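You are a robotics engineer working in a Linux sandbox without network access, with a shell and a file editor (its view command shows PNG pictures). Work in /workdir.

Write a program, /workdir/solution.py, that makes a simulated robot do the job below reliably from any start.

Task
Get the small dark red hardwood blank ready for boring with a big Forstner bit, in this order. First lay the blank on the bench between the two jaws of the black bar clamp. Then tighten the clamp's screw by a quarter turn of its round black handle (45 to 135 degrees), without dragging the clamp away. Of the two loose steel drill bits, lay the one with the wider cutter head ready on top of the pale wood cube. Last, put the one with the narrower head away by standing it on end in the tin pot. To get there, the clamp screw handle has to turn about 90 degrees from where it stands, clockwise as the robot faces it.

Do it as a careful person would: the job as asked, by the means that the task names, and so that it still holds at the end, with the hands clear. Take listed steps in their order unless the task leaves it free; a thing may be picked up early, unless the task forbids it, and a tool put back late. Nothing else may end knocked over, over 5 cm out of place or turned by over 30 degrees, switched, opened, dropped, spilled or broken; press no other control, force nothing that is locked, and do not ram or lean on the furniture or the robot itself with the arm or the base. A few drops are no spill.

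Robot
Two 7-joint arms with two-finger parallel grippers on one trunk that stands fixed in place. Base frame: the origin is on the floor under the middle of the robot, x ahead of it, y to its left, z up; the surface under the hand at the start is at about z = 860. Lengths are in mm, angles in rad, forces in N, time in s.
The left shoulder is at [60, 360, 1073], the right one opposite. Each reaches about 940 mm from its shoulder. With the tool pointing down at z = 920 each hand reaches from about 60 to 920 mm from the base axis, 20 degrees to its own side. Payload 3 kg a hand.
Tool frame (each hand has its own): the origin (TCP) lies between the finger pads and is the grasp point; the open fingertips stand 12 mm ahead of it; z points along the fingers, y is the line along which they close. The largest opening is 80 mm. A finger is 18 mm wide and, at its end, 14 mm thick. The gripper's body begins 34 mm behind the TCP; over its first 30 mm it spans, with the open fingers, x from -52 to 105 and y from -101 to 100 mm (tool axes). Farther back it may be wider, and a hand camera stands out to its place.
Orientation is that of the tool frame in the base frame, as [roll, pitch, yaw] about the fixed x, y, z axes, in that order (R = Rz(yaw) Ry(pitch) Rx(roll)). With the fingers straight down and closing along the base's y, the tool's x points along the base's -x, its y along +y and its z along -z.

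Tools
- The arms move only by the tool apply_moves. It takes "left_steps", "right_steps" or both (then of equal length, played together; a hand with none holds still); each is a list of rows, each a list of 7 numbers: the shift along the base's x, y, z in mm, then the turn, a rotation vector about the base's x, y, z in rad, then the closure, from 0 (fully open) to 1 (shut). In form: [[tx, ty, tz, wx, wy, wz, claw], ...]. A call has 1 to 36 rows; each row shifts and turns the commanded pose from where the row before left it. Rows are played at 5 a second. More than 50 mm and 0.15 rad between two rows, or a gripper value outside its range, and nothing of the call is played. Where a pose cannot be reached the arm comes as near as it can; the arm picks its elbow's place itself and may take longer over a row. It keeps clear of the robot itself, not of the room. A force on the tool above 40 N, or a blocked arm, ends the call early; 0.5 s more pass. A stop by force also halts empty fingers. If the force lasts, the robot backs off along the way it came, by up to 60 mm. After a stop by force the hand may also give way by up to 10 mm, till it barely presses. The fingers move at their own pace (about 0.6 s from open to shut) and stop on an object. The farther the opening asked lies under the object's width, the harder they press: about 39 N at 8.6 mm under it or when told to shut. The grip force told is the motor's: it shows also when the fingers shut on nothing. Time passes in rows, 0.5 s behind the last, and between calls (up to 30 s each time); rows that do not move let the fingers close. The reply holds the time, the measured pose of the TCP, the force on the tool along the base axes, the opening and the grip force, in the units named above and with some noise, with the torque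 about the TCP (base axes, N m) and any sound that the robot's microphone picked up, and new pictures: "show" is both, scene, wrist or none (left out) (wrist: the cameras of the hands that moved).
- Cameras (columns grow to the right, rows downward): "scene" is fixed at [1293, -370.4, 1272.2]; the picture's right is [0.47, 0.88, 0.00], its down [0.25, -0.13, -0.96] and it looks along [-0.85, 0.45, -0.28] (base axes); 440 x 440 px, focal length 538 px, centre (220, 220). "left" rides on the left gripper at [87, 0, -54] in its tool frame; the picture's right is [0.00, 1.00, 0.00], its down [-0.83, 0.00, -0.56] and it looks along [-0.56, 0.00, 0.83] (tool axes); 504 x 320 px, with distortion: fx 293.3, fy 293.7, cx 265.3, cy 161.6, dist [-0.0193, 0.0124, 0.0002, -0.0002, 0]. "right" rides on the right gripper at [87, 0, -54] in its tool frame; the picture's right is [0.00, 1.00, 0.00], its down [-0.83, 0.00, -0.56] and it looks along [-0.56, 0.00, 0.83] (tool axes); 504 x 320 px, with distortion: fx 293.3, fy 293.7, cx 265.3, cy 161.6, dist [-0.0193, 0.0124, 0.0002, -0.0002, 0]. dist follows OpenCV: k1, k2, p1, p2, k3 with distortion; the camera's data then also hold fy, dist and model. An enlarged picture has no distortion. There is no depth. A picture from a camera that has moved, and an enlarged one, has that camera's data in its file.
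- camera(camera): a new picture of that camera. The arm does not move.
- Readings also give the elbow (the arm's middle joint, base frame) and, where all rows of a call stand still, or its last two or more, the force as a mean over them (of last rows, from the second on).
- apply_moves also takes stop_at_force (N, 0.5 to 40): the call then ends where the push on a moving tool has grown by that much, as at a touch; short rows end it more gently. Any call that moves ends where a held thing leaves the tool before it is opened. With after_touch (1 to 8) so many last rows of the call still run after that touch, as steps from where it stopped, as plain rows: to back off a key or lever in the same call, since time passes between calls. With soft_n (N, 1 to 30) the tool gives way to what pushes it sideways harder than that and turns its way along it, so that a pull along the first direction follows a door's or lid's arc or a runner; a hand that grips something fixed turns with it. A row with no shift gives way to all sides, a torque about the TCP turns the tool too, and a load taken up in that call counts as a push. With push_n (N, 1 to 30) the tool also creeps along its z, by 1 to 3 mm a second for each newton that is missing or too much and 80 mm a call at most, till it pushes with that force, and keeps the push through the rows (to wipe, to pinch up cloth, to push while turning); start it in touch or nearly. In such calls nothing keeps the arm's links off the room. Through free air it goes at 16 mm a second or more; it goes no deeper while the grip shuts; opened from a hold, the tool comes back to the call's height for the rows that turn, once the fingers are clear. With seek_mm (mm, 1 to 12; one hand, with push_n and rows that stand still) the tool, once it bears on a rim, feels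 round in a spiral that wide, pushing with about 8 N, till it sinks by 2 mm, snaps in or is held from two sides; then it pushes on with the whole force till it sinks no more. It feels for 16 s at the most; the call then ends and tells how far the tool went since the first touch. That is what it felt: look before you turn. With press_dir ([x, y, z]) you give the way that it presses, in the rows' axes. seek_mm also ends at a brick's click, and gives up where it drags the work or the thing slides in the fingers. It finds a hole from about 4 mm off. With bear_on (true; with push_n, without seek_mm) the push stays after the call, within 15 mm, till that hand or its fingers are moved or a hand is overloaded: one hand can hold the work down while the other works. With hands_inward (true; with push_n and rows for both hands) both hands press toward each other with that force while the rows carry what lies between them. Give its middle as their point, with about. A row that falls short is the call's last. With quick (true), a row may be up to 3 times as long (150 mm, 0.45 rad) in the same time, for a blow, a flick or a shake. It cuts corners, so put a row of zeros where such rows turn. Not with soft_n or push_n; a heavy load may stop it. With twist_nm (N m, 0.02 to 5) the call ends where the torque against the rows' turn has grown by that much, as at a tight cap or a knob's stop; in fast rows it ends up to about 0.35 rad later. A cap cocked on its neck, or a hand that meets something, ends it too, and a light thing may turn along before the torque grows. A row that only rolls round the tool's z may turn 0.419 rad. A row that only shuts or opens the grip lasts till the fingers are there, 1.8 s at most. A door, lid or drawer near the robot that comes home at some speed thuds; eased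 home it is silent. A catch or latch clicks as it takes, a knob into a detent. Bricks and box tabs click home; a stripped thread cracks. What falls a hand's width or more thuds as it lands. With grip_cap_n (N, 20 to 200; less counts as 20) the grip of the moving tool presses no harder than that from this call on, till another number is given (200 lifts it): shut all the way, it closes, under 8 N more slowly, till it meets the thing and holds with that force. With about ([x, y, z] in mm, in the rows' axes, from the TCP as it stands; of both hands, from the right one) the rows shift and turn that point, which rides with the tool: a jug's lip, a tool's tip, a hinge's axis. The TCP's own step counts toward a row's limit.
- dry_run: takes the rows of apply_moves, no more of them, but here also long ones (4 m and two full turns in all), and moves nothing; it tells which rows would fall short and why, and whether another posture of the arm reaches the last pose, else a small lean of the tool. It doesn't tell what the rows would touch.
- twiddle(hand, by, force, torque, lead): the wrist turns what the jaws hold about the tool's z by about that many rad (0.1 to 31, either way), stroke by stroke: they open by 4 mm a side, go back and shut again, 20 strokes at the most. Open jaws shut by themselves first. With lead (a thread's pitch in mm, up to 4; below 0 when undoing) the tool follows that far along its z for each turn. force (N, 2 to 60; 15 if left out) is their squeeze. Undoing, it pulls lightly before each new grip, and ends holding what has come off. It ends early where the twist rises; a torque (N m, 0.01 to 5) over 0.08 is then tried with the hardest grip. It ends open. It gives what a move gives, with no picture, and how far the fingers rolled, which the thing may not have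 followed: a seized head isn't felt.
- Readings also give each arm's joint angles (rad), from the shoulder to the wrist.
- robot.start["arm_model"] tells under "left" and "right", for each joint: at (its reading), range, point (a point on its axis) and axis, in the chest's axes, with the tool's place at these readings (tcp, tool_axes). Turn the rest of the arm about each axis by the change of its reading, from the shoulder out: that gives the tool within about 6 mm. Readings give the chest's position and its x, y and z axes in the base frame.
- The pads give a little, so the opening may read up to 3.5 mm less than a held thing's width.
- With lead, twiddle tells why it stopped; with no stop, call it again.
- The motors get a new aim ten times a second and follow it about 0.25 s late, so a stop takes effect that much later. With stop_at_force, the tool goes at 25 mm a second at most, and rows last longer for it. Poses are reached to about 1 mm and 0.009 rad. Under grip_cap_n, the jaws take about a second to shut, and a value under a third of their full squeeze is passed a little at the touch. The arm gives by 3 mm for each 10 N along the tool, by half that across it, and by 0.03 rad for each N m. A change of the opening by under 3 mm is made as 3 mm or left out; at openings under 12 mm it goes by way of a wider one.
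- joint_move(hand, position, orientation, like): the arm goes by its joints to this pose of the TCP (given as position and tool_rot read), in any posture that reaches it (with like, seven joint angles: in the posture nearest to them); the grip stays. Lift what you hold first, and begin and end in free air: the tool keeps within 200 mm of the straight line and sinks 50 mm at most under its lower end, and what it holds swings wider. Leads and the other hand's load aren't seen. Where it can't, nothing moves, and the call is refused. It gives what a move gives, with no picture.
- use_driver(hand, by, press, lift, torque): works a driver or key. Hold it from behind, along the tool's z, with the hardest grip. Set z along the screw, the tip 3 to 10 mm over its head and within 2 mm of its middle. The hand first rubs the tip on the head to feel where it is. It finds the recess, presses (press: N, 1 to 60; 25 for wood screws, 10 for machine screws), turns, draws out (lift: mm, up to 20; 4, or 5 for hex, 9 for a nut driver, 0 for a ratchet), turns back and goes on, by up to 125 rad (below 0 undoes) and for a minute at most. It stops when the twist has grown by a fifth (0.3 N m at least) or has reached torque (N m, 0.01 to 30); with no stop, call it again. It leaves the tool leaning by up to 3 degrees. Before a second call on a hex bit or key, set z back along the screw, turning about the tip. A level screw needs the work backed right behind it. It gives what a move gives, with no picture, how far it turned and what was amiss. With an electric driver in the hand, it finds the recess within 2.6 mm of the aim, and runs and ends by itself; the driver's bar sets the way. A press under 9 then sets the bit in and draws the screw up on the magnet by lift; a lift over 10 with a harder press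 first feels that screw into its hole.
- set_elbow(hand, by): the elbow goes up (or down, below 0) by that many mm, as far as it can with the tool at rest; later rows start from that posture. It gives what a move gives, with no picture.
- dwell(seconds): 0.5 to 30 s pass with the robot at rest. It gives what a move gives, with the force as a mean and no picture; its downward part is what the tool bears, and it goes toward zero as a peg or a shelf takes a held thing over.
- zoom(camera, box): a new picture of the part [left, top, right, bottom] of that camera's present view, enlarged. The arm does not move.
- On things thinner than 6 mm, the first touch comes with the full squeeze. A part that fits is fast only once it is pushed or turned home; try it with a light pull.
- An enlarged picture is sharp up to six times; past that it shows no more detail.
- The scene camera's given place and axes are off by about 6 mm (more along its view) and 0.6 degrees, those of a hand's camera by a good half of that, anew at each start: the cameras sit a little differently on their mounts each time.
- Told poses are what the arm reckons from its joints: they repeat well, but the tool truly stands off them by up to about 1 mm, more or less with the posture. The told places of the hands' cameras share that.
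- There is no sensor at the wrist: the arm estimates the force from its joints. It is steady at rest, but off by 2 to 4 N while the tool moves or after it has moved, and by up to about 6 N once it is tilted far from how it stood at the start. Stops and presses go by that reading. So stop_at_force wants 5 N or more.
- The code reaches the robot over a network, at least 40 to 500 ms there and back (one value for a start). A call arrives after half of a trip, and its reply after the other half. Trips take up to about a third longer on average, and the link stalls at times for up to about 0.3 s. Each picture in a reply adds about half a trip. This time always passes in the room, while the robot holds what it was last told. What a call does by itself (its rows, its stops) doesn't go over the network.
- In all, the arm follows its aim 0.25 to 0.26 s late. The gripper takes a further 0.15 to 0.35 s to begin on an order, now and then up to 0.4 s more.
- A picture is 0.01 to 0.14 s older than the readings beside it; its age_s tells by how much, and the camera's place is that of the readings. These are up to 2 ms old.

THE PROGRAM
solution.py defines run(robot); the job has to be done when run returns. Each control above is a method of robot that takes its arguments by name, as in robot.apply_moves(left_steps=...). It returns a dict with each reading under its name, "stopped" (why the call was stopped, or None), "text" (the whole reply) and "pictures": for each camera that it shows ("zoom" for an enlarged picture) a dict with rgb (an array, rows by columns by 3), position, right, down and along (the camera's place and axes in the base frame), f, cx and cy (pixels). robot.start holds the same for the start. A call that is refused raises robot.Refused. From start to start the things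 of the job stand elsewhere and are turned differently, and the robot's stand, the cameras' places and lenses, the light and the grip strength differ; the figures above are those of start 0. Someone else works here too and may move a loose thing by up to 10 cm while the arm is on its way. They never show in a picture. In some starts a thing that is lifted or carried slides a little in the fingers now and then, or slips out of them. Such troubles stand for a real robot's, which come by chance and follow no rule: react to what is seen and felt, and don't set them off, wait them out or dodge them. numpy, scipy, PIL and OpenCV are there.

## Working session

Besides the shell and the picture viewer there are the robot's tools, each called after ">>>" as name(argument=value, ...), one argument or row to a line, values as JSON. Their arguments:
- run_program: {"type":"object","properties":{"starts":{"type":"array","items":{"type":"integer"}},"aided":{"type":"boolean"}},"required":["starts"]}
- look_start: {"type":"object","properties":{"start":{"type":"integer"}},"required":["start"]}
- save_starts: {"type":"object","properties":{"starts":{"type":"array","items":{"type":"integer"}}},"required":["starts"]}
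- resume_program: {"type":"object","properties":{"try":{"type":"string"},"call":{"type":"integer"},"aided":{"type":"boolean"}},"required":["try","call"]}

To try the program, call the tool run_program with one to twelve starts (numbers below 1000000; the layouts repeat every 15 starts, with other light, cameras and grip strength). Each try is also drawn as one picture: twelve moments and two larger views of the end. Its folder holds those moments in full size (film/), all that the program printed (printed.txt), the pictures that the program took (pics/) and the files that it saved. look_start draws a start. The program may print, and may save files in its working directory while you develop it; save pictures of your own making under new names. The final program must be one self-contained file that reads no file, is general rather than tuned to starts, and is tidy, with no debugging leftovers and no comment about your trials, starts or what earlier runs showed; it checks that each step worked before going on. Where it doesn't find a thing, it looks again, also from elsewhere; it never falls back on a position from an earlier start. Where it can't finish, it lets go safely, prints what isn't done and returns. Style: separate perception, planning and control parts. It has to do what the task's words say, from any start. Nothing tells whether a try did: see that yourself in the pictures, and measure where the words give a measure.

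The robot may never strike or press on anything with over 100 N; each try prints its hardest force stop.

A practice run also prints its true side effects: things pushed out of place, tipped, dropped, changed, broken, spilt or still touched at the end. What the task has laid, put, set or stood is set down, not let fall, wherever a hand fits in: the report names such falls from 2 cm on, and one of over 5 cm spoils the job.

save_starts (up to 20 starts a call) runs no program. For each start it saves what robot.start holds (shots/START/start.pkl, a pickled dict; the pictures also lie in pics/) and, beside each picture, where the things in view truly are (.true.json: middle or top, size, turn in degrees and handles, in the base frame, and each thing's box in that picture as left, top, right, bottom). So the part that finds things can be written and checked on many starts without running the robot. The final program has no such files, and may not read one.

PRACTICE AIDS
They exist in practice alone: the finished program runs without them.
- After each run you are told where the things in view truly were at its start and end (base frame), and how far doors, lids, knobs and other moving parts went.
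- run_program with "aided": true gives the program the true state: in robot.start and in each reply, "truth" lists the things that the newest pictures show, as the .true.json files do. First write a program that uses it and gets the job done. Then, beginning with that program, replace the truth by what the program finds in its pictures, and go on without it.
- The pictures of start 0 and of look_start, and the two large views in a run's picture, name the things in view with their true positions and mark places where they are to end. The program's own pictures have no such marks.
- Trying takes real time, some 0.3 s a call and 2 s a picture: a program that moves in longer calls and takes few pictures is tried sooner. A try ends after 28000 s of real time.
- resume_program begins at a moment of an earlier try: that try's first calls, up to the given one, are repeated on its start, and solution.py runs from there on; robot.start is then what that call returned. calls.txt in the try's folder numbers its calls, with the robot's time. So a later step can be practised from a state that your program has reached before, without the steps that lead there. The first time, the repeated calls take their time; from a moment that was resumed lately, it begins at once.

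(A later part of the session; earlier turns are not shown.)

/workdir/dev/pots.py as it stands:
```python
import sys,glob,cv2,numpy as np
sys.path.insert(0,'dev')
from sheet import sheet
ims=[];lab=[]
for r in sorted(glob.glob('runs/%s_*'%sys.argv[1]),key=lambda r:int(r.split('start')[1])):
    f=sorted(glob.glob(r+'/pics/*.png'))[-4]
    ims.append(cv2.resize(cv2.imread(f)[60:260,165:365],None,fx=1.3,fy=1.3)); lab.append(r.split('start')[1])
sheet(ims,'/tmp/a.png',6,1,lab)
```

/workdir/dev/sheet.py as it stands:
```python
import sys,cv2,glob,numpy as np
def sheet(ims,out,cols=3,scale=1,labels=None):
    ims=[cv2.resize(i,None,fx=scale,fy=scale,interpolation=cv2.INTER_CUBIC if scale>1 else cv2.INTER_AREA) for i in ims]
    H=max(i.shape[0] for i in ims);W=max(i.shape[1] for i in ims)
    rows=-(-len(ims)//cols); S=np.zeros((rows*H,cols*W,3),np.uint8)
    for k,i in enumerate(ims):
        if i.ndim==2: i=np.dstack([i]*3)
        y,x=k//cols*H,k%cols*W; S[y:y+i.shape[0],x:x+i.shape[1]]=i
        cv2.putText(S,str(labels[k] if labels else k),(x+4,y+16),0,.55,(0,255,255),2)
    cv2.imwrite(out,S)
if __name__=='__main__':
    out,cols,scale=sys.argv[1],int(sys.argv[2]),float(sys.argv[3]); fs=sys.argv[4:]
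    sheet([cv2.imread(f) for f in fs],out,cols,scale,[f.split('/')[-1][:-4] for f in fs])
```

View /tmp/a.png

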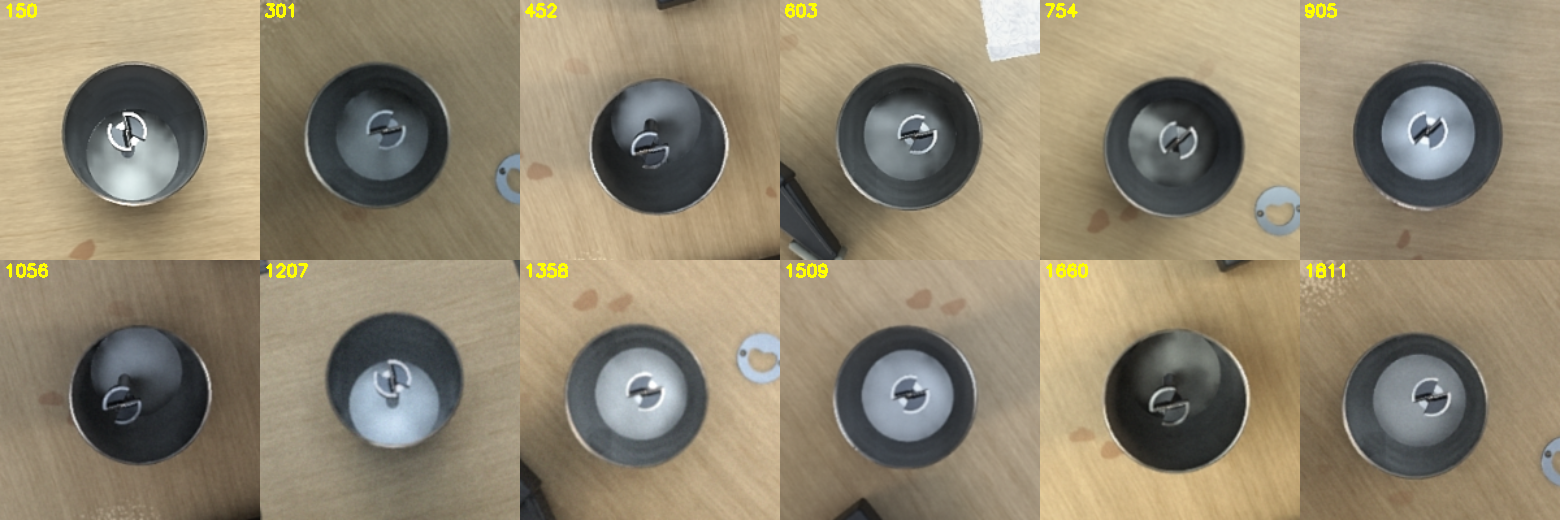

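>>> run_program(
  starts=[45012,90013,135014,240006,315008,420005,555002,630010,705012,810013,900014,990007],
  aided=false,
)

```text
start 45012: the program ran to its end; ended at 293 s after 113 calls; force stops 0; side effects: none; picture: runs/019_start45012/film.png
truly, at the start (base frame, mm): red hardwood blank middle [642.0, 0.0, 870.0], turned 94.0 degrees; clamp jaws top [619.0, 156.0, 859.0], turned 177.0 degrees; clamp screw handle middle [462.0, 161.0, 874.0], turned to 0.0 degrees (shut 0.0, open 2880.0); 35 mm Forstner bit middle [558.0, -42.0, 872.0], turned -90.0 degrees; marked block top top [515.0, -156.0, 925.0], turned -118.0 degrees; 20 mm Forstner bit middle [763.0, -11.0, 868.0], turned -90.0 degrees; tin pot middle [805.0, 172.0, 910.0], turned -68.0 degrees; Forstner bit middle [690.0, 500.0, 1179.0], turned to 0.0 degrees (shut 0.0, open 360.0); sliding jaw middle [536.0, 204.0, 875.0], slid to -0.0 (shut 100.0, open -60.0); marked wood block middle [515.0, -156.0, 893.0], turned -118.0 degrees; clamp release tab middle [510.0, 213.0, 875.0], turned to -0.0 degrees (shut 0.0, open 7.0); drill table middle [689.0, 507.0, 1000.0], slid to -0.0 (shut -4.0, open 60.0); swivel pad middle [563.0, 156.0, 874.0], slid to 0.0 (shut -1.0, open 25.0); bar clamp middle [573.0, 188.0, 875.0], turned 177.0 degrees; green marker middle [568.0, -257.0, 866.0], turned -118.0 degrees; sanding block middle [515.0, 470.0, 875.0], turned -84.0 degrees
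truly, at the end (base frame, mm): red hardwood blank middle [620.0, 154.0, 870.0], turned -1.0 degrees; clamp jaws top [619.0, 159.0, 859.0], turned 178.0 degrees; clamp screw handle middle [463.0, 161.0, 874.0], turned to 88.2 degrees (shut 0.0, open 2880.0); 35 mm Forstner bit middle [516.0, -158.0, 937.0], turned -42.0 degrees; marked block top top [515.0, -156.0, 925.0], turned -118.0 degrees; 20 mm Forstner bit middle [809.0, 169.0, 909.0], turned 150.0 degrees; tin pot middle [803.0, 170.0, 910.0], turned -67.0 degrees; sanding block middle [515.0, 470.0, 875.0], turned -84.0 degrees; clamp release tab middle [509.0, 214.0, 875.0], turned to -0.0 degrees (shut 0.0, open 7.0); drill table middle [689.0, 507.0, 1000.0], slid to -0.0 (shut -4.0, open 60.0); sliding jaw middle [535.0, 206.0, 875.0], slid to 0.3 (shut 100.0, open -60.0); marked wood block middle [515.0, -156.0, 893.0], turned -118.0 degrees; green marker middle [568.0, -257.0, 866.0], turned -118.0 degrees
truly, parts that move: clamp screw handle turns from 0 (shut) to 2880 (open) degrees: 0 at the start, 0 to 88.2 on the way, 88.2 at the end; Forstner bit turns from 0 (shut) to 360 (open) degrees: 0 at the start, 0 to 0 on the way, 0 at the end; sliding jaw slides from 100 (shut) to -60 (open) mm: -0 at the start, -0 to 0.5 on the way, 0.3 at the end; clamp release tab turns from 0 (shut) to 7 (open) degrees: -0 at the start, -0 to -0 on the way, -0 at the end; drill table slides from -4 (shut) to 60 (open) mm: -0 at the start, -0 to -0 on the way, -0 at the end; swivel pad slides from -1 (shut) to 25 (open) mm: 0 at the start, 0 to 0.7 on the way, 0.7 at the end
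The job is done.

start 90013: the program ran to its end; ended at 281 s after 112 calls; force stops 0; side effects: none; picture: runs/019_start90013/film.png
truly, at the start (base frame, mm): red hardwood blank middle [697.0, -20.0, 870.0], turned 37.0 degrees; clamp jaws top [685.0, 86.0, 859.0], turned 180.0 degrees; clamp screw handle middle [527.0, 84.0, 874.0], turned to 0.0 degrees (shut 0.0, open 2880.0); 35 mm Forstner bit middle [608.0, -42.0, 872.0], turned -90.0 degrees; marked block top top [565.0, -156.0, 925.0], turned -118.0 degrees; 20 mm Forstner bit middle [813.0, -11.0, 868.0], turned -90.0 degrees; tin pot middle [868.0, 126.0, 910.0], turned -171.0 degrees; drill press power switch middle [719.0, 446.0, 1338.0], turned to -14.0 degrees (shut -14.0, open 14.0); speed dial middle [747.0, 439.0, 1284.0], turned to -55.0 degrees (shut -55.0, open 55.0); clamp release tab middle [573.0, 138.0, 875.0], turned to -0.0 degrees (shut 0.0, open 7.0); sliding jaw middle [599.0, 131.0, 875.0], slid to -0.0 (shut 100.0, open -60.0); marked wood block middle [565.0, -156.0, 893.0], turned -118.0 degrees; Forstner bit middle [740.0, 500.0, 1179.0], turned to 0.0 degrees (shut 0.0, open 360.0); drill quill middle [740.0, 500.0, 1274.0], slid to -0.0 (shut 0.0, open 60.0); green marker middle [618.0, -257.0, 866.0], turned -118.0 degrees; drill press lamp switch middle [761.0, 446.0, 1342.0], turned to -14.0 degrees (shut -14.0, open 14.0)
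truly, at the end (base frame, mm): red hardwood blank middle [685.0, 82.0, 870.0], turned -1.0 degrees; clamp jaws top [683.0, 91.0, 859.0], turned -179.0 degrees; clamp screw handle middle [527.0, 85.0, 874.0], turned to 92.7 degrees (shut 0.0, open 2880.0); 35 mm Forstner bit middle [563.0, -157.0, 937.0], turned -43.0 degrees; marked block top top [565.0, -156.0, 925.0], turned -118.0 degrees; 20 mm Forstner bit middle [870.0, 125.0, 909.0], turned 150.0 degrees; tin pot middle [867.0, 125.0, 910.0], turned -171.0 degrees; sanding block middle [565.0, 470.0, 875.0], turned -84.0 degrees; drill press power switch middle [719.0, 446.0, 1338.0], turned to -14.0 degrees (shut -14.0, open 14.0); Forstner bit middle [740.0, 500.0, 1179.0], turned to 0.0 degrees (shut 0.0, open 360.0); speed dial middle [747.0, 439.0, 1284.0], turned to -55.0 degrees (shut -55.0, open 55.0); drill quill middle [740.0, 500.0, 1274.0], slid to -0.0 (shut 0.0, open 60.0); table crank middle [643.0, 635.0, 1017.0], turned to -0.0 degrees (shut -180.0, open 2700.0); marked wood block middle [565.0, -156.0, 893.0], turned -118.0 degrees; drill press lamp switch middle [761.0, 446.0, 1342.0], turned to -14.0 degrees (shut -14.0, open 14.0)
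truly, parts that move: clamp screw handle turns from 0 (shut) to 2880 (open) degrees: 0 at the start, 0 to 93.4 on the way, 92.7 at the end; drill press power switch turns from -14 (shut) to 14 (open) degrees: -14 at the start, -14 to -14 on the way, -14 at the end; speed dial turns from -55 (shut) to 55 (open) degrees: -55 at the start, -55 to -55 on the way, -55 at the end; clamp release tab turns from 0 (shut) to 7 (open) degrees: -0 at the start, -0 to -0 on the way, -0 at the end; sliding jaw slides from 100 (shut) to -60 (open) mm: -0 at the start, -0 to 0.4 on the way, 0.3 at the end; Forstner bit turns from 0 (shut) to 360 (open) degrees: 0 at the start, 0 to 0 on the way, 0 at the end; drill quill slides from 0 (shut) to 60 (open) mm: -0 at the start, -0 to -0 on the way, -0 at the end; drill press lamp switch turns from -14 (shut) to 14 (open) degrees: -14 at the start, -14 to -14 on the way, -14 at the end
The job is done.

start 135014: the program ran to its end; ended at 290 s after 113 calls; force stops 0; side effects: none; picture: runs/019_start135014/film.png
truly, at the start (base frame, mm): red hardwood blank middle [697.0, 69.0, 870.0], turned 105.0 degrees; clamp jaws top [685.0, 186.0, 859.0], turned 180.0 degrees; clamp screw handle middle [527.0, 184.0, 874.0], turned to 0.0 degrees (shut 0.0, open 2880.0); 35 mm Forstner bit middle [608.0, 58.0, 872.0], turned -90.0 degrees; marked block top top [587.0, -52.0, 925.0], turned 159.0 degrees; 20 mm Forstner bit middle [813.0, 89.0, 868.0], turned -90.0 degrees; tin pot middle [855.0, 219.0, 910.0], turned -168.0 degrees; Forstner bit middle [740.0, 600.0, 1179.0], turned to 0.0 degrees (shut 0.0, open 360.0); marked wood block middle [587.0, -52.0, 893.0], turned 159.0 degrees; clamp release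 tab middle [573.0, 238.0, 875.0], turned to -0.0 degrees (shut 0.0, open 7.0); sliding jaw middle [599.0, 231.0, 875.0], slid to -0.0 (shut 100.0, open -60.0); swivel pad middle [628.0, 184.0, 874.0], slid to 0.0 (shut -1.0, open 25.0); green marker middle [618.0, -157.0, 866.0], turned -118.0 degrees; bar clamp middle [637.0, 216.0, 875.0], turned 180.0 degrees; opener plate middle [677.0, -107.0, 861.0], turned -70.0 degrees; orange marker cap middle [706.0, -73.0, 866.0], turned -169.0 degrees
truly, at the end (base frame, mm): red hardwood blank middle [684.0, 184.0, 870.0], turned 1.0 degrees; clamp jaws top [685.0, 188.0, 859.0], turned -179.0 degrees; clamp screw handle middle [528.0, 185.0, 874.0], turned to 90.7 degrees (shut 0.0, open 2880.0); 35 mm Forstner bit middle [590.0, -48.0, 937.0], turned -35.0 degrees; marked block top top [587.0, -52.0, 925.0], turned 159.0 degrees; 20 mm Forstner bit middle [857.0, 219.0, 909.0], turned 157.0 degrees; tin pot middle [855.0, 219.0, 910.0], turned -168.0 degrees; clamp release tab middle [573.0, 239.0, 875.0], turned to -0.0 degrees (shut 0.0, open 7.0); drill press power switch middle [719.0, 546.0, 1338.0], turned to -14.0 degrees (shut -14.0, open 14.0); speed dial middle [747.0, 539.0, 1284.0], turned to -55.0 degrees (shut -55.0, open 55.0); sliding jaw middle [599.0, 232.0, 875.0], slid to 0.2 (shut 100.0, open -60.0)
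truly, parts that move: clamp screw handle turns from 0 (shut) to 2880 (open) degrees: 0 at the start, 0 to 90.7 on the way, 90.7 at the end; Forstner bit turns from 0 (shut) to 360 (open) degrees: 0 at the start, 0 to 0 on the way, 0 at the end; clamp release tab turns from 0 (shut) to 7 (open) degrees: -0 at the start, -0 to -0 on the way, -0 at the end; sliding jaw slides from 100 (shut) to -60 (open) mm: -0 at the start, -0 to 0.4 on the way, 0.2 at the end; swivel pad slides from -1 (shut) to 25 (open) mm: 0 at the start, 0 to 0.8 on the way, 0.8 at the end; right bench drawer slides from 0 (shut) to 320 (open) mm: 0 at the start, 0 to 0 on the way, 0 at the end; drill press power switch turns from -14 (shut) to 14 (open) degrees: -14 at the start, -14 to -14 on the way, -14 at the end; speed dial turns from -55 (shut) to 55 (open) degrees: -55 at the start, -55 to -55 on the way, -55 at the end
The job is done.

start 240006: the program ran to its end; ended at 302 s after 113 calls; force stops 0; side effects: none; picture: runs/019_start240006/film.png
truly, at the start (base frame, mm): red hardwood blank middle [566.0, -18.0, 870.0], turned -173.0 degrees; clamp jaws top [585.0, 186.0, 859.0], turned 180.0 degrees; clamp screw handle middle [427.0, 184.0, 874.0], turned to 0.0 degrees (shut 0.0, open 2880.0); 35 mm Forstner bit middle [508.0, 58.0, 872.0], turned -90.0 degrees; marked block top top [465.0, -56.0, 925.0], turned -118.0 degrees; 20 mm Forstner bit middle [713.0, 89.0, 868.0], turned -90.0 degrees; tin pot middle [746.0, 342.0, 910.0], turned -41.0 degrees; drill press power switch middle [619.0, 546.0, 1338.0], turned to -14.0 degrees (shut -14.0, open 14.0); speed dial middle [647.0, 539.0, 1284.0], turned to -55.0 degrees (shut -55.0, open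 55.0); marked wood block middle [465.0, -56.0, 893.0], turned -118.0 degrees; opener plate middle [577.0, -107.0, 861.0], turned -70.0 degrees; orange marker cap middle [606.0, -73.0, 866.0], turned -169.0 degrees; green marker middle [518.0, -157.0, 866.0], turned -118.0 degrees; Forstner bit middle [640.0, 600.0, 1179.0], turned to 0.0 degrees (shut 0.0, open 360.0); opener plate middle [663.0, -57.0, 863.0], turned -20.0 degrees; opener plate middle [653.0, -3.0, 863.0], turned 110.0 degrees
truly, at the end (base frame, mm): red hardwood blank middle [585.0, 183.0, 870.0], turned -1.0 degrees; clamp jaws top [585.0, 189.0, 859.0], turned -180.0 degrees; clamp screw handle middle [429.0, 185.0, 874.0], turned to 91.7 degrees (shut 0.0, open 2880.0); 35 mm Forstner bit middle [463.0, -59.0, 937.0], turned -41.0 degrees; marked block top top [465.0, -56.0, 925.0], turned -118.0 degrees; 20 mm Forstner bit middle [753.0, 343.0, 909.0], turned 180.0 degrees; tin pot middle [746.0, 342.0, 910.0], turned -41.0 degrees; drill press power switch middle [619.0, 546.0, 1338.0], turned to -14.0 degrees (shut -14.0, open 14.0); speed dial middle [647.0, 539.0, 1284.0], turned to -55.0 degrees (shut -55.0, open 55.0); clamp release tab middle [473.0, 240.0, 875.0], turned to -0.0 degrees (shut 0.0, open 7.0); sanding block middle [465.0, 570.0, 875.0], turned -84.0 degrees; sliding jaw middle [500.0, 233.0, 875.0], slid to 0.3 (shut 100.0, open -60.0); drill table middle [639.0, 607.0, 1000.0], slid to -0.0 (shut -4.0, open 60.0); swivel pad middle [530.0, 186.0, 874.0], slid to 0.8 (shut -1.0, open 25.0); green marker middle [518.0, -157.0, 866.0], turned -118.0 degrees
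truly, parts that move: clamp screw handle turns from 0 (shut) to 2880 (open) degrees: 0 at the start, 0 to 91.8 on the way, 91.7 at the end; drill press power switch turns from -14 (shut) to 14 (open) degrees: -14 at the start, -14 to -14 on the way, -14 at the end; speed dial turns from -55 (shut) to 55 (open) degrees: -55 at the start, -55 to -55 on the way, -55 at the end; Forstner bit turns from 0 (shut) to 360 (open) degrees: 0 at the start, 0 to 0 on the way, 0 at the end; clamp release tab turns from 0 (shut) to 7 (open) degrees: -0 at the start, -0 to -0 on the way, -0 at the end; sliding jaw slides from 100 (shut) to -60 (open) mm: -0 at the start, -0 to 0.3 on the way, 0.3 at the end; drill table slides from -4 (shut) to 60 (open) mm: -0 at the start, -0 to -0 on the way, -0 at the end; swivel pad slides from -1 (shut) to 25 (open) mm: 0 at the start, 0 to 0.8 on the way, 0.8 at the end
The job is done.

start 315008: the program ran to its end; ended at 291 s after 112 calls; force stops 0; side effects: none; picture: runs/019_start315008/film.png
truly, at the start (base frame, mm): red hardwood blank middle [643.0, 7.0, 870.0], turned -63.0 degrees; clamp jaws top [636.0, 152.0, 859.0], turned 177.0 degrees; clamp screw handle middle [478.0, 157.0, 874.0], turned to 0.0 degrees (shut 0.0, open 2880.0); 35 mm Forstner bit middle [558.0, -42.0, 872.0], turned -90.0 degrees; marked block top top [541.0, -156.0, 925.0], turned 154.0 degrees; 20 mm Forstner bit middle [763.0, -11.0, 868.0], turned -90.0 degrees; tin pot middle [827.0, 186.0, 910.0], turned -48.0 degrees; Forstner bit middle [690.0, 500.0, 1179.0], turned to 0.0 degrees (shut 0.0, open 360.0); drill table middle [689.0, 507.0, 1000.0], slid to -0.0 (shut -4.0, open 60.0); marked wood block middle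 [541.0, -156.0, 893.0], turned 154.0 degrees; orange marker cap middle [656.0, -173.0, 866.0], turned -169.0 degrees; opener plate middle [627.0, -207.0, 861.0], turned -70.0 degrees; green marker middle [568.0, -257.0, 866.0], turned -118.0 degrees; opener plate middle [713.0, -157.0, 863.0], turned -20.0 degrees; opener plate middle [703.0, -103.0, 863.0], turned 110.0 degrees; opener plate middle [749.0, -132.0, 863.0], turned -130.0 degrees
truly, at the end (base frame, mm): red hardwood blank middle [635.0, 149.0, 870.0], turned 179.0 degrees; clamp jaws top [636.0, 156.0, 859.0], turned 178.0 degrees; clamp screw handle middle [479.0, 159.0, 874.0], turned to 93.0 degrees (shut 0.0, open 2880.0); 35 mm Forstner bit middle [539.0, -156.0, 938.0], turned -43.0 degrees; marked block top top [541.0, -156.0, 925.0], turned 154.0 degrees; 20 mm Forstner bit middle [830.0, 183.0, 909.0], turned 150.0 degrees; tin pot middle [826.0, 185.0, 910.0], turned -48.0 degrees; sanding block middle [515.0, 470.0, 875.0], turned -84.0 degrees; clamp release tab middle [526.0, 211.0, 875.0], turned to -0.0 degrees (shut 0.0, open 7.0); drill table middle [689.0, 507.0, 1000.0], slid to -0.0 (shut -4.0, open 60.0); green marker middle [568.0, -257.0, 866.0], turned -118.0 degrees; sliding jaw middle [552.0, 203.0, 875.0], slid to 0.2 (shut 100.0, open -60.0); marked wood block middle [541.0, -156.0, 893.0], turned 154.0 degrees
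truly, parts that move: clamp screw handle turns from 0 (shut) to 2880 (open) degrees: 0 at the start, 0 to 93 on the way, 93 at the end; Forstner bit turns from 0 (shut) to 360 (open) degrees: 0 at the start, 0 to 0 on the way, 0 at the end; drill table slides from -4 (shut) to 60 (open) mm: -0 at the start, -0 to -0 on the way, -0 at the end; swivel pad slides from -1 (shut) to 25 (open) mm: 0 at the start, 0 to 0.8 on the way, 0.8 at the end; sliding jaw slides from 100 (shut) to -60 (open) mm: -0 at the start, -0.1 to 0.2 on the way, 0.2 at the end; clamp release tab turns from 0 (shut) to 7 (open) degrees: -0 at the start, -0 to -0 on the way, -0 at the end
The job is done.

start 420005: the program ran to its end; ended at 296 s after 113 calls; force stops 0; side effects: none; picture: runs/019_start420005/film.png
truly, at the start (base frame, mm): red hardwood blank middle [591.0, 96.0, 870.0], turned 64.0 degrees; clamp jaws top [596.0, 277.0, 859.0], turned -174.0 degrees; clamp screw handle middle [440.0, 257.0, 874.0], turned to 0.0 degrees (shut 0.0, open 2880.0); 35 mm Forstner bit middle [508.0, 58.0, 872.0], turned -90.0 degrees; marked block top top [465.0, -56.0, 925.0], turned -118.0 degrees; 20 mm Forstner bit middle [713.0, 89.0, 868.0], turned -90.0 degrees; tin pot middle [884.0, 22.0, 910.0], turned 105.0 degrees; marked wood block middle [465.0, -56.0, 893.0], turned -118.0 degrees; sliding jaw middle [506.0, 312.0, 875.0], slid to -0.0 (shut 100.0, open -60.0); clamp release tab middle [479.0, 316.0, 875.0], turned to -0.0 degrees (shut 0.0, open 7.0); swivel pad middle [540.0, 268.0, 874.0], slid to 0.0 (shut -1.0, open 25.0); bar clamp middle [546.0, 301.0, 875.0], turned -174.0 degrees; drill table middle [639.0, 607.0, 1000.0], slid to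 -0.0 (shut -4.0, open 60.0); green marker middle [518.0, -157.0, 866.0], turned -118.0 degrees; sanding block middle [465.0, 570.0, 875.0], turned -84.0 degrees; opener plate middle [577.0, -107.0, 861.0], turned -70.0 degrees
truly, at the end (base frame, mm): red hardwood blank middle [596.0, 272.0, 870.0], turned 5.0 degrees; clamp jaws top [596.0, 277.0, 859.0], turned -173.0 degrees; clamp screw handle middle [441.0, 256.0, 874.0], turned to 90.5 degrees (shut 0.0, open 2880.0); 35 mm Forstner bit middle [463.0, -57.0, 937.0], turned -43.0 degrees; marked block top top [465.0, -56.0, 925.0], turned -118.0 degrees; 20 mm Forstner bit middle [890.0, 18.0, 909.0], turned 142.0 degrees; tin pot middle [883.0, 21.0, 910.0], turned 106.0 degrees; clamp release tab middle [479.0, 315.0, 875.0], turned to -0.0 degrees (shut 0.0, open 7.0); sliding jaw middle [506.0, 311.0, 875.0], slid to 0.1 (shut 100.0, open -60.0); sanding block middle [465.0, 570.0, 875.0], turned -84.0 degrees; swivel pad middle [541.0, 268.0, 874.0], slid to 0.8 (shut -1.0, open 25.0); drill table middle [639.0, 607.0, 1000.0], slid to -0.0 (shut -4.0, open 60.0); bar clamp middle [545.0, 301.0, 875.0], turned -173.0 degrees; green marker middle [518.0, -157.0, 866.0], turned -118.0 degrees
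truly, parts that move: clamp screw handle turns from 0 (shut) to 2880 (open) degrees: 0 at the start, 0 to 90.5 on the way, 90.5 at the end; sliding jaw slides from 100 (shut) to -60 (open) mm: -0 at the start, -0 to 0.2 on the way, 0.1 at the end; clamp release tab turns from 0 (shut) to 7 (open) degrees: -0 at the start, -0 to -0 on the way, -0 at the end; swivel pad slides from -1 (shut) to 25 (open) mm: 0 at the start, 0 to 0.8 on the way, 0.8 at the end; drill table slides from -4 (shut) to 60 (open) mm: -0 at the start, -0 to -0 on the way, -0 at the end
The job is done.

start 555002: the program ran to its end; ended at 286 s after 113 calls; force stops 0; side effects: none; picture: runs/019_start555002/film.png
truly, at the start (base frame, mm): red hardwood blank middle [636.0, 11.0, 870.0], turned 83.0 degrees; clamp jaws top [635.0, 186.0, 859.0], turned 180.0 degrees; clamp screw handle middle [477.0, 184.0, 874.0], turned to 0.0 degrees (shut 0.0, open 2880.0); 35 mm Forstner bit middle [558.0, 58.0, 872.0], turned -90.0 degrees; marked block top top [541.0, -63.0, 925.0], turned 85.0 degrees; 20 mm Forstner bit middle [763.0, 89.0, 868.0], turned -90.0 degrees; tin pot middle [748.0, 350.0, 910.0], turned -7.0 degrees; drill press power switch middle [669.0, 546.0, 1338.0], turned to -14.0 degrees (shut -14.0, open 14.0); marked wood block middle [541.0, -63.0, 893.0], turned 85.0 degrees; Forstner bit middle [690.0, 600.0, 1179.0], turned to 0.0 degrees (shut 0.0, open 360.0); orange marker cap middle [656.0, -73.0, 866.0], turned -169.0 degrees; opener plate middle [627.0, -107.0, 861.0], turned -70.0 degrees; green marker middle [568.0, -157.0, 866.0], turned -118.0 degrees; clamp release tab middle [523.0, 238.0, 875.0], turned to -0.0 degrees (shut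 0.0, open 7.0); sliding jaw middle [549.0, 231.0, 875.0], slid to -0.0 (shut 100.0, open -60.0); opener plate middle [713.0, -57.0, 863.0], turned -20.0 degrees
truly, at the end (base frame, mm): red hardwood blank middle [634.0, 182.0, 870.0], turned 180.0 degrees; clamp jaws top [632.0, 185.0, 859.0], turned 179.0 degrees; clamp screw handle middle [475.0, 184.0, 874.0], turned to 89.1 degrees (shut 0.0, open 2880.0); 35 mm Forstner bit middle [541.0, -64.0, 937.0], turned -108.0 degrees; marked block top top [541.0, -63.0, 925.0], turned 85.0 degrees; 20 mm Forstner bit middle [751.0, 352.0, 909.0], turned -180.0 degrees; tin pot middle [748.0, 350.0, 910.0], turned -6.0 degrees; drill press power switch middle [669.0, 546.0, 1338.0], turned to -14.0 degrees (shut -14.0, open 14.0); clamp release tab middle [521.0, 237.0, 875.0], turned to -0.0 degrees (shut 0.0, open 7.0); sanding block middle [515.0, 570.0, 875.0], turned -84.0 degrees; sliding jaw middle [547.0, 230.0, 875.0], slid to -0.0 (shut 100.0, open -60.0)
truly, parts that move: clamp screw handle turns from 0 (shut) to 2880 (open) degrees: 0 at the start, 0 to 89.1 on the way, 89.1 at the end; drill press power switch turns from -14 (shut) to 14 (open) degrees: -14 at the start, -14 to -14 on the way, -14 at the end; Forstner bit turns from 0 (shut) to 360 (open) degrees: 0 at the start, 0 to 0 on the way, 0 at the end; clamp release tab turns from 0 (shut) to 7 (open) degrees: -0 at the start, -0 to -0 on the way, -0 at the end; sliding jaw slides from 100 (shut) to -60 (open) mm: -0 at the start, -0.1 to 0.2 on the way, -0 at the end; swivel pad slides from -1 (shut) to 25 (open) mm: 0 at the start, 0 to 0.7 on the way, 0.7 at the end; drill table slides from -4 (shut) to 60 (open) mm: -0 at the start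, -0 to -0 on the way, -0 at the end
The job is done.

start 630010: the program ran to its end; ended at 304 s after 113 calls; force stops 0; side effects: none; picture: runs/019_start630010/film.png
truly, at the start (base frame, mm): red hardwood blank middle [605.0, 30.0, 870.0], turned 165.0 degrees; clamp jaws top [585.0, 136.0, 859.0], turned 180.0 degrees; clamp screw handle middle [427.0, 134.0, 874.0], turned to 0.0 degrees (shut 0.0, open 2880.0); 35 mm Forstner bit middle [508.0, 8.0, 872.0], turned -90.0 degrees; marked block top top [465.0, -106.0, 925.0], turned -118.0 degrees; 20 mm Forstner bit middle [713.0, 39.0, 868.0], turned -90.0 degrees; tin pot middle [732.0, 279.0, 910.0], turned -166.0 degrees; speed dial middle [647.0, 489.0, 1284.0], turned to -55.0 degrees (shut -55.0, open 55.0); drill press power switch middle [619.0, 496.0, 1338.0], turned to -14.0 degrees (shut -14.0, open 14.0); Forstner bit middle [640.0, 550.0, 1179.0], turned to 0.0 degrees (shut 0.0, open 360.0); drill quill middle [640.0, 550.0, 1274.0], slid to -0.0 (shut 0.0, open 60.0); drill press lamp switch middle [661.0, 496.0, 1342.0], turned to -14.0 degrees (shut -14.0, open 14.0); clamp release tab middle [473.0, 188.0, 875.0], turned to -0.0 degrees (shut 0.0, open 7.0); sliding jaw middle [499.0, 181.0, 875.0], slid to -0.0 (shut 100.0, open -60.0); swivel pad middle [528.0, 134.0, 874.0], slid to 0.0 (shut -1.0, open 25.0); drill table middle [639.0, 557.0, 1000.0], slid to -0.0 (shut -4.0, open 60.0)
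truly, at the end (base frame, mm): red hardwood blank middle [584.0, 132.0, 870.0], turned -1.0 degrees; clamp jaws top [583.0, 137.0, 859.0], turned 180.0 degrees; clamp screw handle middle [426.0, 135.0, 874.0], turned to 89.0 degrees (shut 0.0, open 2880.0); 35 mm Forstner bit middle [464.0, -108.0, 938.0], turned -43.0 degrees; marked block top top [465.0, -106.0, 925.0], turned -118.0 degrees; 20 mm Forstner bit middle [734.0, 279.0, 909.0], turned 149.0 degrees; tin pot middle [732.0, 279.0, 910.0], turned -167.0 degrees; drill press power switch middle [619.0, 496.0, 1338.0], turned to -14.0 degrees (shut -14.0, open 14.0); speed dial middle [647.0, 489.0, 1284.0], turned to -55.0 degrees (shut -55.0, open 55.0); Forstner bit middle [640.0, 550.0, 1179.0], turned to 0.0 degrees (shut 0.0, open 360.0); drill quill middle [640.0, 550.0, 1274.0], slid to -0.0 (shut 0.0, open 60.0); drill press lamp switch middle [661.0, 496.0, 1342.0], turned to -14.0 degrees (shut -14.0, open 14.0); sanding block middle [465.0, 520.0, 875.0], turned -84.0 degrees; drill table middle [639.0, 557.0, 1000.0], slid to -0.0 (shut -4.0, open 60.0); table crank middle [543.0, 685.0, 1017.0], turned to -0.0 degrees (shut -180.0, open 2700.0); clamp release tab middle [472.0, 189.0, 875.0], turned to -0.0 degrees (shut 0.0, open 7.0)
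truly, parts that move: clamp screw handle turns from 0 (shut) to 2880 (open) degrees: 0 at the start, 0 to 89 on the way, 89 at the end; speed dial turns from -55 (shut) to 55 (open) degrees: -55 at the start, -55 to -55 on the way, -55 at the end; drill press power switch turns from -14 (shut) to 14 (open) degrees: -14 at the start, -14 to -14 on the way, -14 at the end; Forstner bit turns from 0 (shut) to 360 (open) degrees: 0 at the start, 0 to 0 on the way, 0 at the end; drill quill slides from 0 (shut) to 60 (open) mm: -0 at the start, -0 to -0 on the way, -0 at the end; drill press lamp switch turns from -14 (shut) to 14 (open) degrees: -14 at the start, -14 to -14 on the way, -14 at the end; clamp release tab turns from 0 (shut) to 7 (open) degrees: -0 at the start, -0 to -0 on the way, -0 at the end; sliding jaw slides from 100 (shut) to -60 (open) mm: -0 at the start, -0 to 0.3 on the way, 0.3 at the end
The job is done.

start 705012: the program ran to its end; ended at 294 s after 113 calls; force stops 0; side effects: none; picture: runs/019_start705012/film.png
truly, at the start (base frame, mm): red hardwood blank middle [642.0, 0.0, 870.0], turned 93.0 degrees; clamp jaws top [619.0, 155.0, 859.0], turned 177.0 degrees; clamp screw handle middle [462.0, 161.0, 874.0], turned to 0.0 degrees (shut 0.0, open 2880.0); 35 mm Forstner bit middle [558.0, -42.0, 872.0], turned -90.0 degrees; marked block top top [515.0, -156.0, 925.0], turned -118.0 degrees; 20 mm Forstner bit middle [763.0, -11.0, 868.0], turned -90.0 degrees; tin pot middle [805.0, 172.0, 910.0], turned -68.0 degrees; speed dial middle [697.0, 439.0, 1284.0], turned to -55.0 degrees (shut -55.0, open 55.0); drill press power switch middle [669.0, 446.0, 1338.0], turned to -14.0 degrees (shut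 -14.0, open 14.0); Forstner bit middle [690.0, 500.0, 1179.0], turned to 0.0 degrees (shut 0.0, open 360.0); marked wood block middle [515.0, -156.0, 893.0], turned -118.0 degrees; green marker middle [568.0, -257.0, 866.0], turned -118.0 degrees; drill table middle [689.0, 507.0, 1000.0], slid to -0.0 (shut -4.0, open 60.0); opener plate middle [627.0, -207.0, 861.0], turned -70.0 degrees; sliding jaw middle [536.0, 204.0, 875.0], slid to -0.0 (shut 100.0, open -60.0); orange marker cap middle [656.0, -173.0, 866.0], turned -169.0 degrees
truly, at the end (base frame, mm): red hardwood blank middle [619.0, 152.0, 870.0], turned -2.0 degrees; clamp jaws top [619.0, 157.0, 859.0], turned 177.0 degrees; clamp screw handle middle [462.0, 163.0, 874.0], turned to 88.6 degrees (shut 0.0, open 2880.0); 35 mm Forstner bit middle [518.0, -159.0, 937.0], turned -46.0 degrees; marked block top top [515.0, -156.0, 925.0], turned -118.0 degrees; 20 mm Forstner bit middle [810.0, 172.0, 909.0], turned 151.0 degrees; tin pot middle [805.0, 172.0, 910.0], turned -68.0 degrees; drill press power switch middle [669.0, 446.0, 1338.0], turned to -14.0 degrees (shut -14.0, open 14.0); Forstner bit middle [690.0, 500.0, 1179.0], turned to 0.0 degrees (shut 0.0, open 360.0); speed dial middle [697.0, 439.0, 1284.0], turned to -55.0 degrees (shut -55.0, open 55.0); sanding block middle [515.0, 470.0, 875.0], turned -84.0 degrees; table crank middle [593.0, 635.0, 1017.0], turned to -0.0 degrees (shut -180.0, open 2700.0); clamp release tab middle [510.0, 214.0, 875.0], turned to -0.0 degrees (shut 0.0, open 7.0); drill table middle [689.0, 507.0, 1000.0], slid to -0.0 (shut -4.0, open 60.0); sliding jaw middle [536.0, 206.0, 875.0], slid to -0.0 (shut 100.0, open -60.0); marked wood block middle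 [515.0, -156.0, 893.0], turned -118.0 degrees
truly, parts that move: clamp screw handle turns from 0 (shut) to 2880 (open) degrees: 0 at the start, 0 to 88.6 on the way, 88.6 at the end; speed dial turns from -55 (shut) to 55 (open) degrees: -55 at the start, -55 to -55 on the way, -55 at the end; drill press power switch turns from -14 (shut) to 14 (open) degrees: -14 at the start, -14 to -14 on the way, -14 at the end; Forstner bit turns from 0 (shut) to 360 (open) degrees: 0 at the start, 0 to 0 on the way, 0 at the end; drill table slides from -4 (shut) to 60 (open) mm: -0 at the start, -0 to -0 on the way, -0 at the end; sliding jaw slides from 100 (shut) to -60 (open) mm: -0 at the start, -0.2 to 0.1 on the way, -0 at the end; swivel pad slides from -1 (shut) to 25 (open) mm: 0 at the start, 0 to 0.7 on the way, 0.7 at the end; table crank turns from -180 (shut) to 2700 (open) degrees: -0 at the start, -0 to -0 on the way, -0 at the end
The job is done.

start 810013: the program ran to its end; ended at 281 s after 112 calls; force stops 0; side effects: none; picture: runs/019_start810013/film.png
truly, at the start (base frame, mm): red hardwood blank middle [697.0, -20.0, 870.0], turned 37.0 degrees; clamp jaws top [685.0, 86.0, 859.0], turned 180.0 degrees; clamp screw handle middle [527.0, 84.0, 874.0], turned to 0.0 degrees (shut 0.0, open 2880.0); 35 mm Forstner bit middle [608.0, -42.0, 872.0], turned -90.0 degrees; marked block top top [565.0, -156.0, 925.0], turned -118.0 degrees; 20 mm Forstner bit middle [813.0, -11.0, 868.0], turned -90.0 degrees; tin pot middle [868.0, 126.0, 910.0], turned -171.0 degrees; marked wood block middle [565.0, -156.0, 893.0], turned -118.0 degrees; drill press power switch middle [719.0, 446.0, 1338.0], turned to -14.0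 degrees (shut -14.0, open 14.0); speed dial middle [747.0, 439.0, 1284.0], turned to -55.0 degrees (shut -55.0, open 55.0); clamp release tab middle [573.0, 137.0, 875.0], turned to -0.0 degrees (shut 0.0, open 7.0); green marker middle [618.0, -257.0, 866.0], turned -118.0 degrees; sliding jaw middle [599.0, 130.0, 875.0], slid to -0.0 (shut 100.0, open -60.0); Forstner bit middle [740.0, 500.0, 1179.0], turned to 0.0 degrees (shut 0.0, open 360.0); opener plate middle [677.0, -207.0, 861.0], turned -70.0 degrees; orange marker cap middle [706.0, -173.0, 866.0], turned -169.0 degrees
truly, at the end (base frame, mm): red hardwood blank middle [684.0, 82.0, 870.0], turned -1.0 degrees; clamp jaws top [687.0, 88.0, 859.0], turned -180.0 degrees; clamp screw handle middle [532.0, 85.0, 874.0], turned to 88.4 degrees (shut 0.0, open 2880.0); 35 mm Forstner bit middle [568.0, -156.0, 937.0], turned -44.0 degrees; marked block top top [565.0, -156.0, 925.0], turned -118.0 degrees; 20 mm Forstner bit middle [871.0, 125.0, 909.0], turned 151.0 degrees; tin pot middle [868.0, 126.0, 910.0], turned -171.0 degrees; sanding block middle [565.0, 470.0, 875.0], turned -84.0 degrees; drill press power switch middle [719.0, 446.0, 1338.0], turned to -14.0 degrees (shut -14.0, open 14.0); Forstner bit middle [740.0, 500.0, 1179.0], turned to 0.0 degrees (shut 0.0, open 360.0); speed dial middle [747.0, 439.0, 1284.0], turned to -55.0 degrees (shut -55.0, open 55.0); drill quill middle [740.0, 500.0, 1274.0], slid to -0.0 (shut 0.0, open 60.0); table crank middle [643.0, 635.0, 1017.0], turned to -0.0 degrees (shut -180.0, open 2700.0); drill press lamp switch middle [761.0, 446.0, 1342.0], turned to -14.0 degrees (shut -14.0, open 14.0); marked wood block middle [565.0, -156.0, 893.0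], turned -118.0 degrees
truly, parts that move: clamp screw handle turns from 0 (shut) to 2880 (open) degrees: 0 at the start, 0 to 88.4 on the way, 88.4 at the end; drill press power switch turns from -14 (shut) to 14 (open) degrees: -14 at the start, -14 to -14 on the way, -14 at the end; speed dial turns from -55 (shut) to 55 (open) degrees: -55 at the start, -55 to -55 on the way, -55 at the end; clamp release tab turns from 0 (shut) to 7 (open) degrees: -0 at the start, -0 to -0 on the way, -0 at the end; sliding jaw slides from 100 (shut) to -60 (open) mm: -0 at the start, -0 to 1.8 on the way, 1.8 at the end; Forstner bit turns from 0 (shut) to 360 (open) degrees: 0 at the start, 0 to 0 on the way, 0 at the end; swivel pad slides from -1 (shut) to 25 (open) mm: 0 at the start, 0 to 0.7 on the way, 0.7 at the end; drill quill slides from 0 (shut) to 60 (open) mm: -0 at the start, -0 to -0 on the way, -0 at the end
The job is done.

start 900014: the program ran to its end; ended at 304 s after 113 calls; force stops 0; side effects: none; picture: runs/019_start900014/film.png
truly, at the start (base frame, mm): red hardwood blank middle [697.0, 69.0, 870.0], turned 105.0 degrees; clamp jaws top [685.0, 186.0, 859.0], turned 180.0 degrees; clamp screw handle middle [527.0, 184.0, 874.0], turned to 0.0 degrees (shut 0.0, open 2880.0); 35 mm Forstner bit middle [608.0, 58.0, 872.0], turned -90.0 degrees; marked block top top [587.0, -52.0, 925.0], turned 159.0 degrees; 20 mm Forstner bit middle [813.0, 89.0, 868.0], turned -90.0 degrees; tin pot middle [855.0, 219.0, 910.0], turned -168.0 degrees; drill press power switch middle [719.0, 546.0, 1338.0], turned to -14.0 degrees (shut -14.0, open 14.0); speed dial middle [747.0, 539.0, 1284.0], turned to -55.0 degrees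 (shut -55.0, open 55.0); drill press lamp switch middle [761.0, 546.0, 1342.0], turned to -14.0 degrees (shut -14.0, open 14.0); clamp release tab middle [573.0, 237.0, 875.0], turned to -0.0 degrees (shut 0.0, open 7.0); drill quill middle [740.0, 600.0, 1274.0], slid to -0.0 (shut 0.0, open 60.0); Forstner bit middle [740.0, 600.0, 1179.0], turned to 0.0 degrees (shut 0.0, open 360.0); sliding jaw middle [599.0, 230.0, 875.0], slid to -0.0 (shut 100.0, open -60.0); marked wood block middle [587.0, -52.0, 893.0], turned 159.0 degrees; swivel pad middle [628.0, 183.0, 874.0], slid to 0.0 (shut -1.0, open 25.0)
truly, at the end (base frame, mm): red hardwood blank middle [685.0, 182.0, 870.0], turned 1.0 degrees; clamp jaws top [684.0, 187.0, 859.0], turned -180.0 degrees; clamp screw handle middle [528.0, 185.0, 874.0], turned to 88.7 degrees (shut 0.0, open 2880.0); 35 mm Forstner bit middle [587.0, -48.0, 937.0], turned -34.0 degrees; marked block top top [587.0, -52.0, 925.0], turned 159.0 degrees; 20 mm Forstner bit middle [858.0, 216.0, 909.0], turned 157.0 degrees; tin pot middle [855.0, 218.0, 910.0], turned -168.0 degrees; clamp release tab middle [572.0, 239.0, 875.0], turned to -0.0 degrees (shut 0.0, open 7.0); drill press power switch middle [719.0, 546.0, 1338.0], turned to -14.0 degrees (shut -14.0, open 14.0); sanding block middle [565.0, 570.0, 875.0], turned -84.0 degrees; speed dial middle [747.0, 539.0, 1284.0], turned to -55.0 degrees (shut -55.0, open 55.0); sliding jaw middle [599.0, 232.0, 875.0], slid to 0.2 (shut 100.0, open -60.0)
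truly, parts that move: clamp screw handle turns from 0 (shut) to 2880 (open) degrees: 0 at the start, 0 to 88.7 on the way, 88.7 at the end; drill press power switch turns from -14 (shut) to 14 (open) degrees: -14 at the start, -14 to -14 on the way, -14 at the end; speed dial turns from -55 (shut) to 55 (open) degrees: -55 at the start, -55 to -55 on the way, -55 at the end; drill press lamp switch turns from -14 (shut) to 14 (open) degrees: -14 at the start, -14 to -14 on the way, -14 at the end; clamp release tab turns from 0 (shut) to 7 (open) degrees: -0 at the start, -0 to -0 on the way, -0 at the end; drill quill slides from 0 (shut) to 60 (open) mm: -0 at the start, -0 to -0 on the way, -0 at the end; Forstner bit turns from 0 (shut) to 360 (open) degrees: 0 at the start, 0 to 0 on the way, 0 at the end; sliding jaw slides from 100 (shut) to -60 (open) mm: -0 at the start, -0 to 0.4 on the way, 0.2 at the end
The job is done.

start 990007: the program ran to its end; ended at 296 s after 112 calls; force stops 0; side effects: none; picture: runs/019_start990007/film.png
truly, at the start (base frame, mm): red hardwood blank middle [635.0, -2.0, 870.0], turned -70.0 degrees; clamp jaws top [635.0, 136.0, 859.0], turned 180.0 degrees; clamp screw handle middle [477.0, 134.0, 874.0], turned to 0.0 degrees (shut 0.0, open 2880.0); 35 mm Forstner bit middle [558.0, 8.0, 872.0], turned -90.0 degrees; marked block top top [488.0, -100.0, 925.0], turned 1.0 degrees; 20 mm Forstner bit middle [763.0, 39.0, 868.0], turned -90.0 degrees; tin pot middle [958.0, -123.0, 910.0], turned -136.0 degrees; clamp release tab middle [523.0, 187.0, 875.0], turned to -0.0 degrees (shut 0.0, open 7.0); sliding jaw middle [549.0, 180.0, 875.0], slid to -0.0 (shut 100.0, open -60.0);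 swivel pad middle [578.0, 134.0, 874.0], slid to 0.0 (shut -1.0, open 25.0); bar clamp middle [587.0, 166.0, 875.0], turned 180.0 degrees; drill table middle [689.0, 557.0, 1000.0], slid to -0.0 (shut -4.0, open 60.0); sanding block middle [515.0, 520.0, 875.0], turned -84.0 degrees; green marker middle [568.0, -207.0, 866.0], turned -118.0 degrees; marked wood block middle [488.0, -100.0, 893.0], turned 1.0 degrees; opener plate middle [627.0, -157.0, 861.0], turned -70.0 degrees
truly, at the end (base frame, mm): red hardwood blank middle [636.0, 132.0, 870.0], turned 179.0 degrees; clamp jaws top [634.0, 137.0, 859.0], turned -180.0 degrees; clamp screw handle middle [477.0, 134.0, 874.0], turned to 88.6 degrees (shut 0.0, open 2880.0); 35 mm Forstner bit middle [487.0, -102.0, 937.0], turned -16.0 degrees; marked block top top [488.0, -100.0, 925.0], turned 1.0 degrees; 20 mm Forstner bit middle [962.0, -122.0, 909.0], turned -180.0 degrees; tin pot middle [958.0, -123.0, 910.0], turned -136.0 degrees; sanding block middle [515.0, 520.0, 875.0], turned -84.0 degrees; clamp release tab middle [522.0, 188.0, 875.0], turned to -0.0 degrees (shut 0.0, open 7.0); sliding jaw middle [549.0, 181.0, 875.0], slid to 0.4 (shut 100.0, open -60.0); green marker middle [568.0, -207.0, 866.0], turned -118.0 degrees; marked wood block middle [488.0, -100.0, 893.0], turned 1.0 degrees
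truly, parts that move: clamp screw handle turns from 0 (shut) to 2880 (open) degrees: 0 at the start, 0 to 88.6 on the way, 88.6 at the end; clamp release tab turns from 0 (shut) to 7 (open) degrees: -0 at the start, -0 to -0 on the way, -0 at the end; sliding jaw slides from 100 (shut) to -60 (open) mm: -0 at the start, -0.1 to 0.4 on the way, 0.4 at the end; swivel pad slides from -1 (shut) to 25 (open) mm: 0 at the start, 0 to 0.7 on the way, 0.7 at the end; drill table slides from -4 (shut) to 60 (open) mm: -0 at the start, -0 to -0 on the way, -0 at the end
The job is done.
```

```bash
cd /workdir && python3 dev/pots.py 019 && for r in runs/018_* runs/019_*; do cmp -s $r/solution.py solution.py || echo "differs $r"; done; cat runs/018_*/printed.txt runs/019_*/printed.txt | sort | uniq -c
```

```text
     24 The job is done.
```

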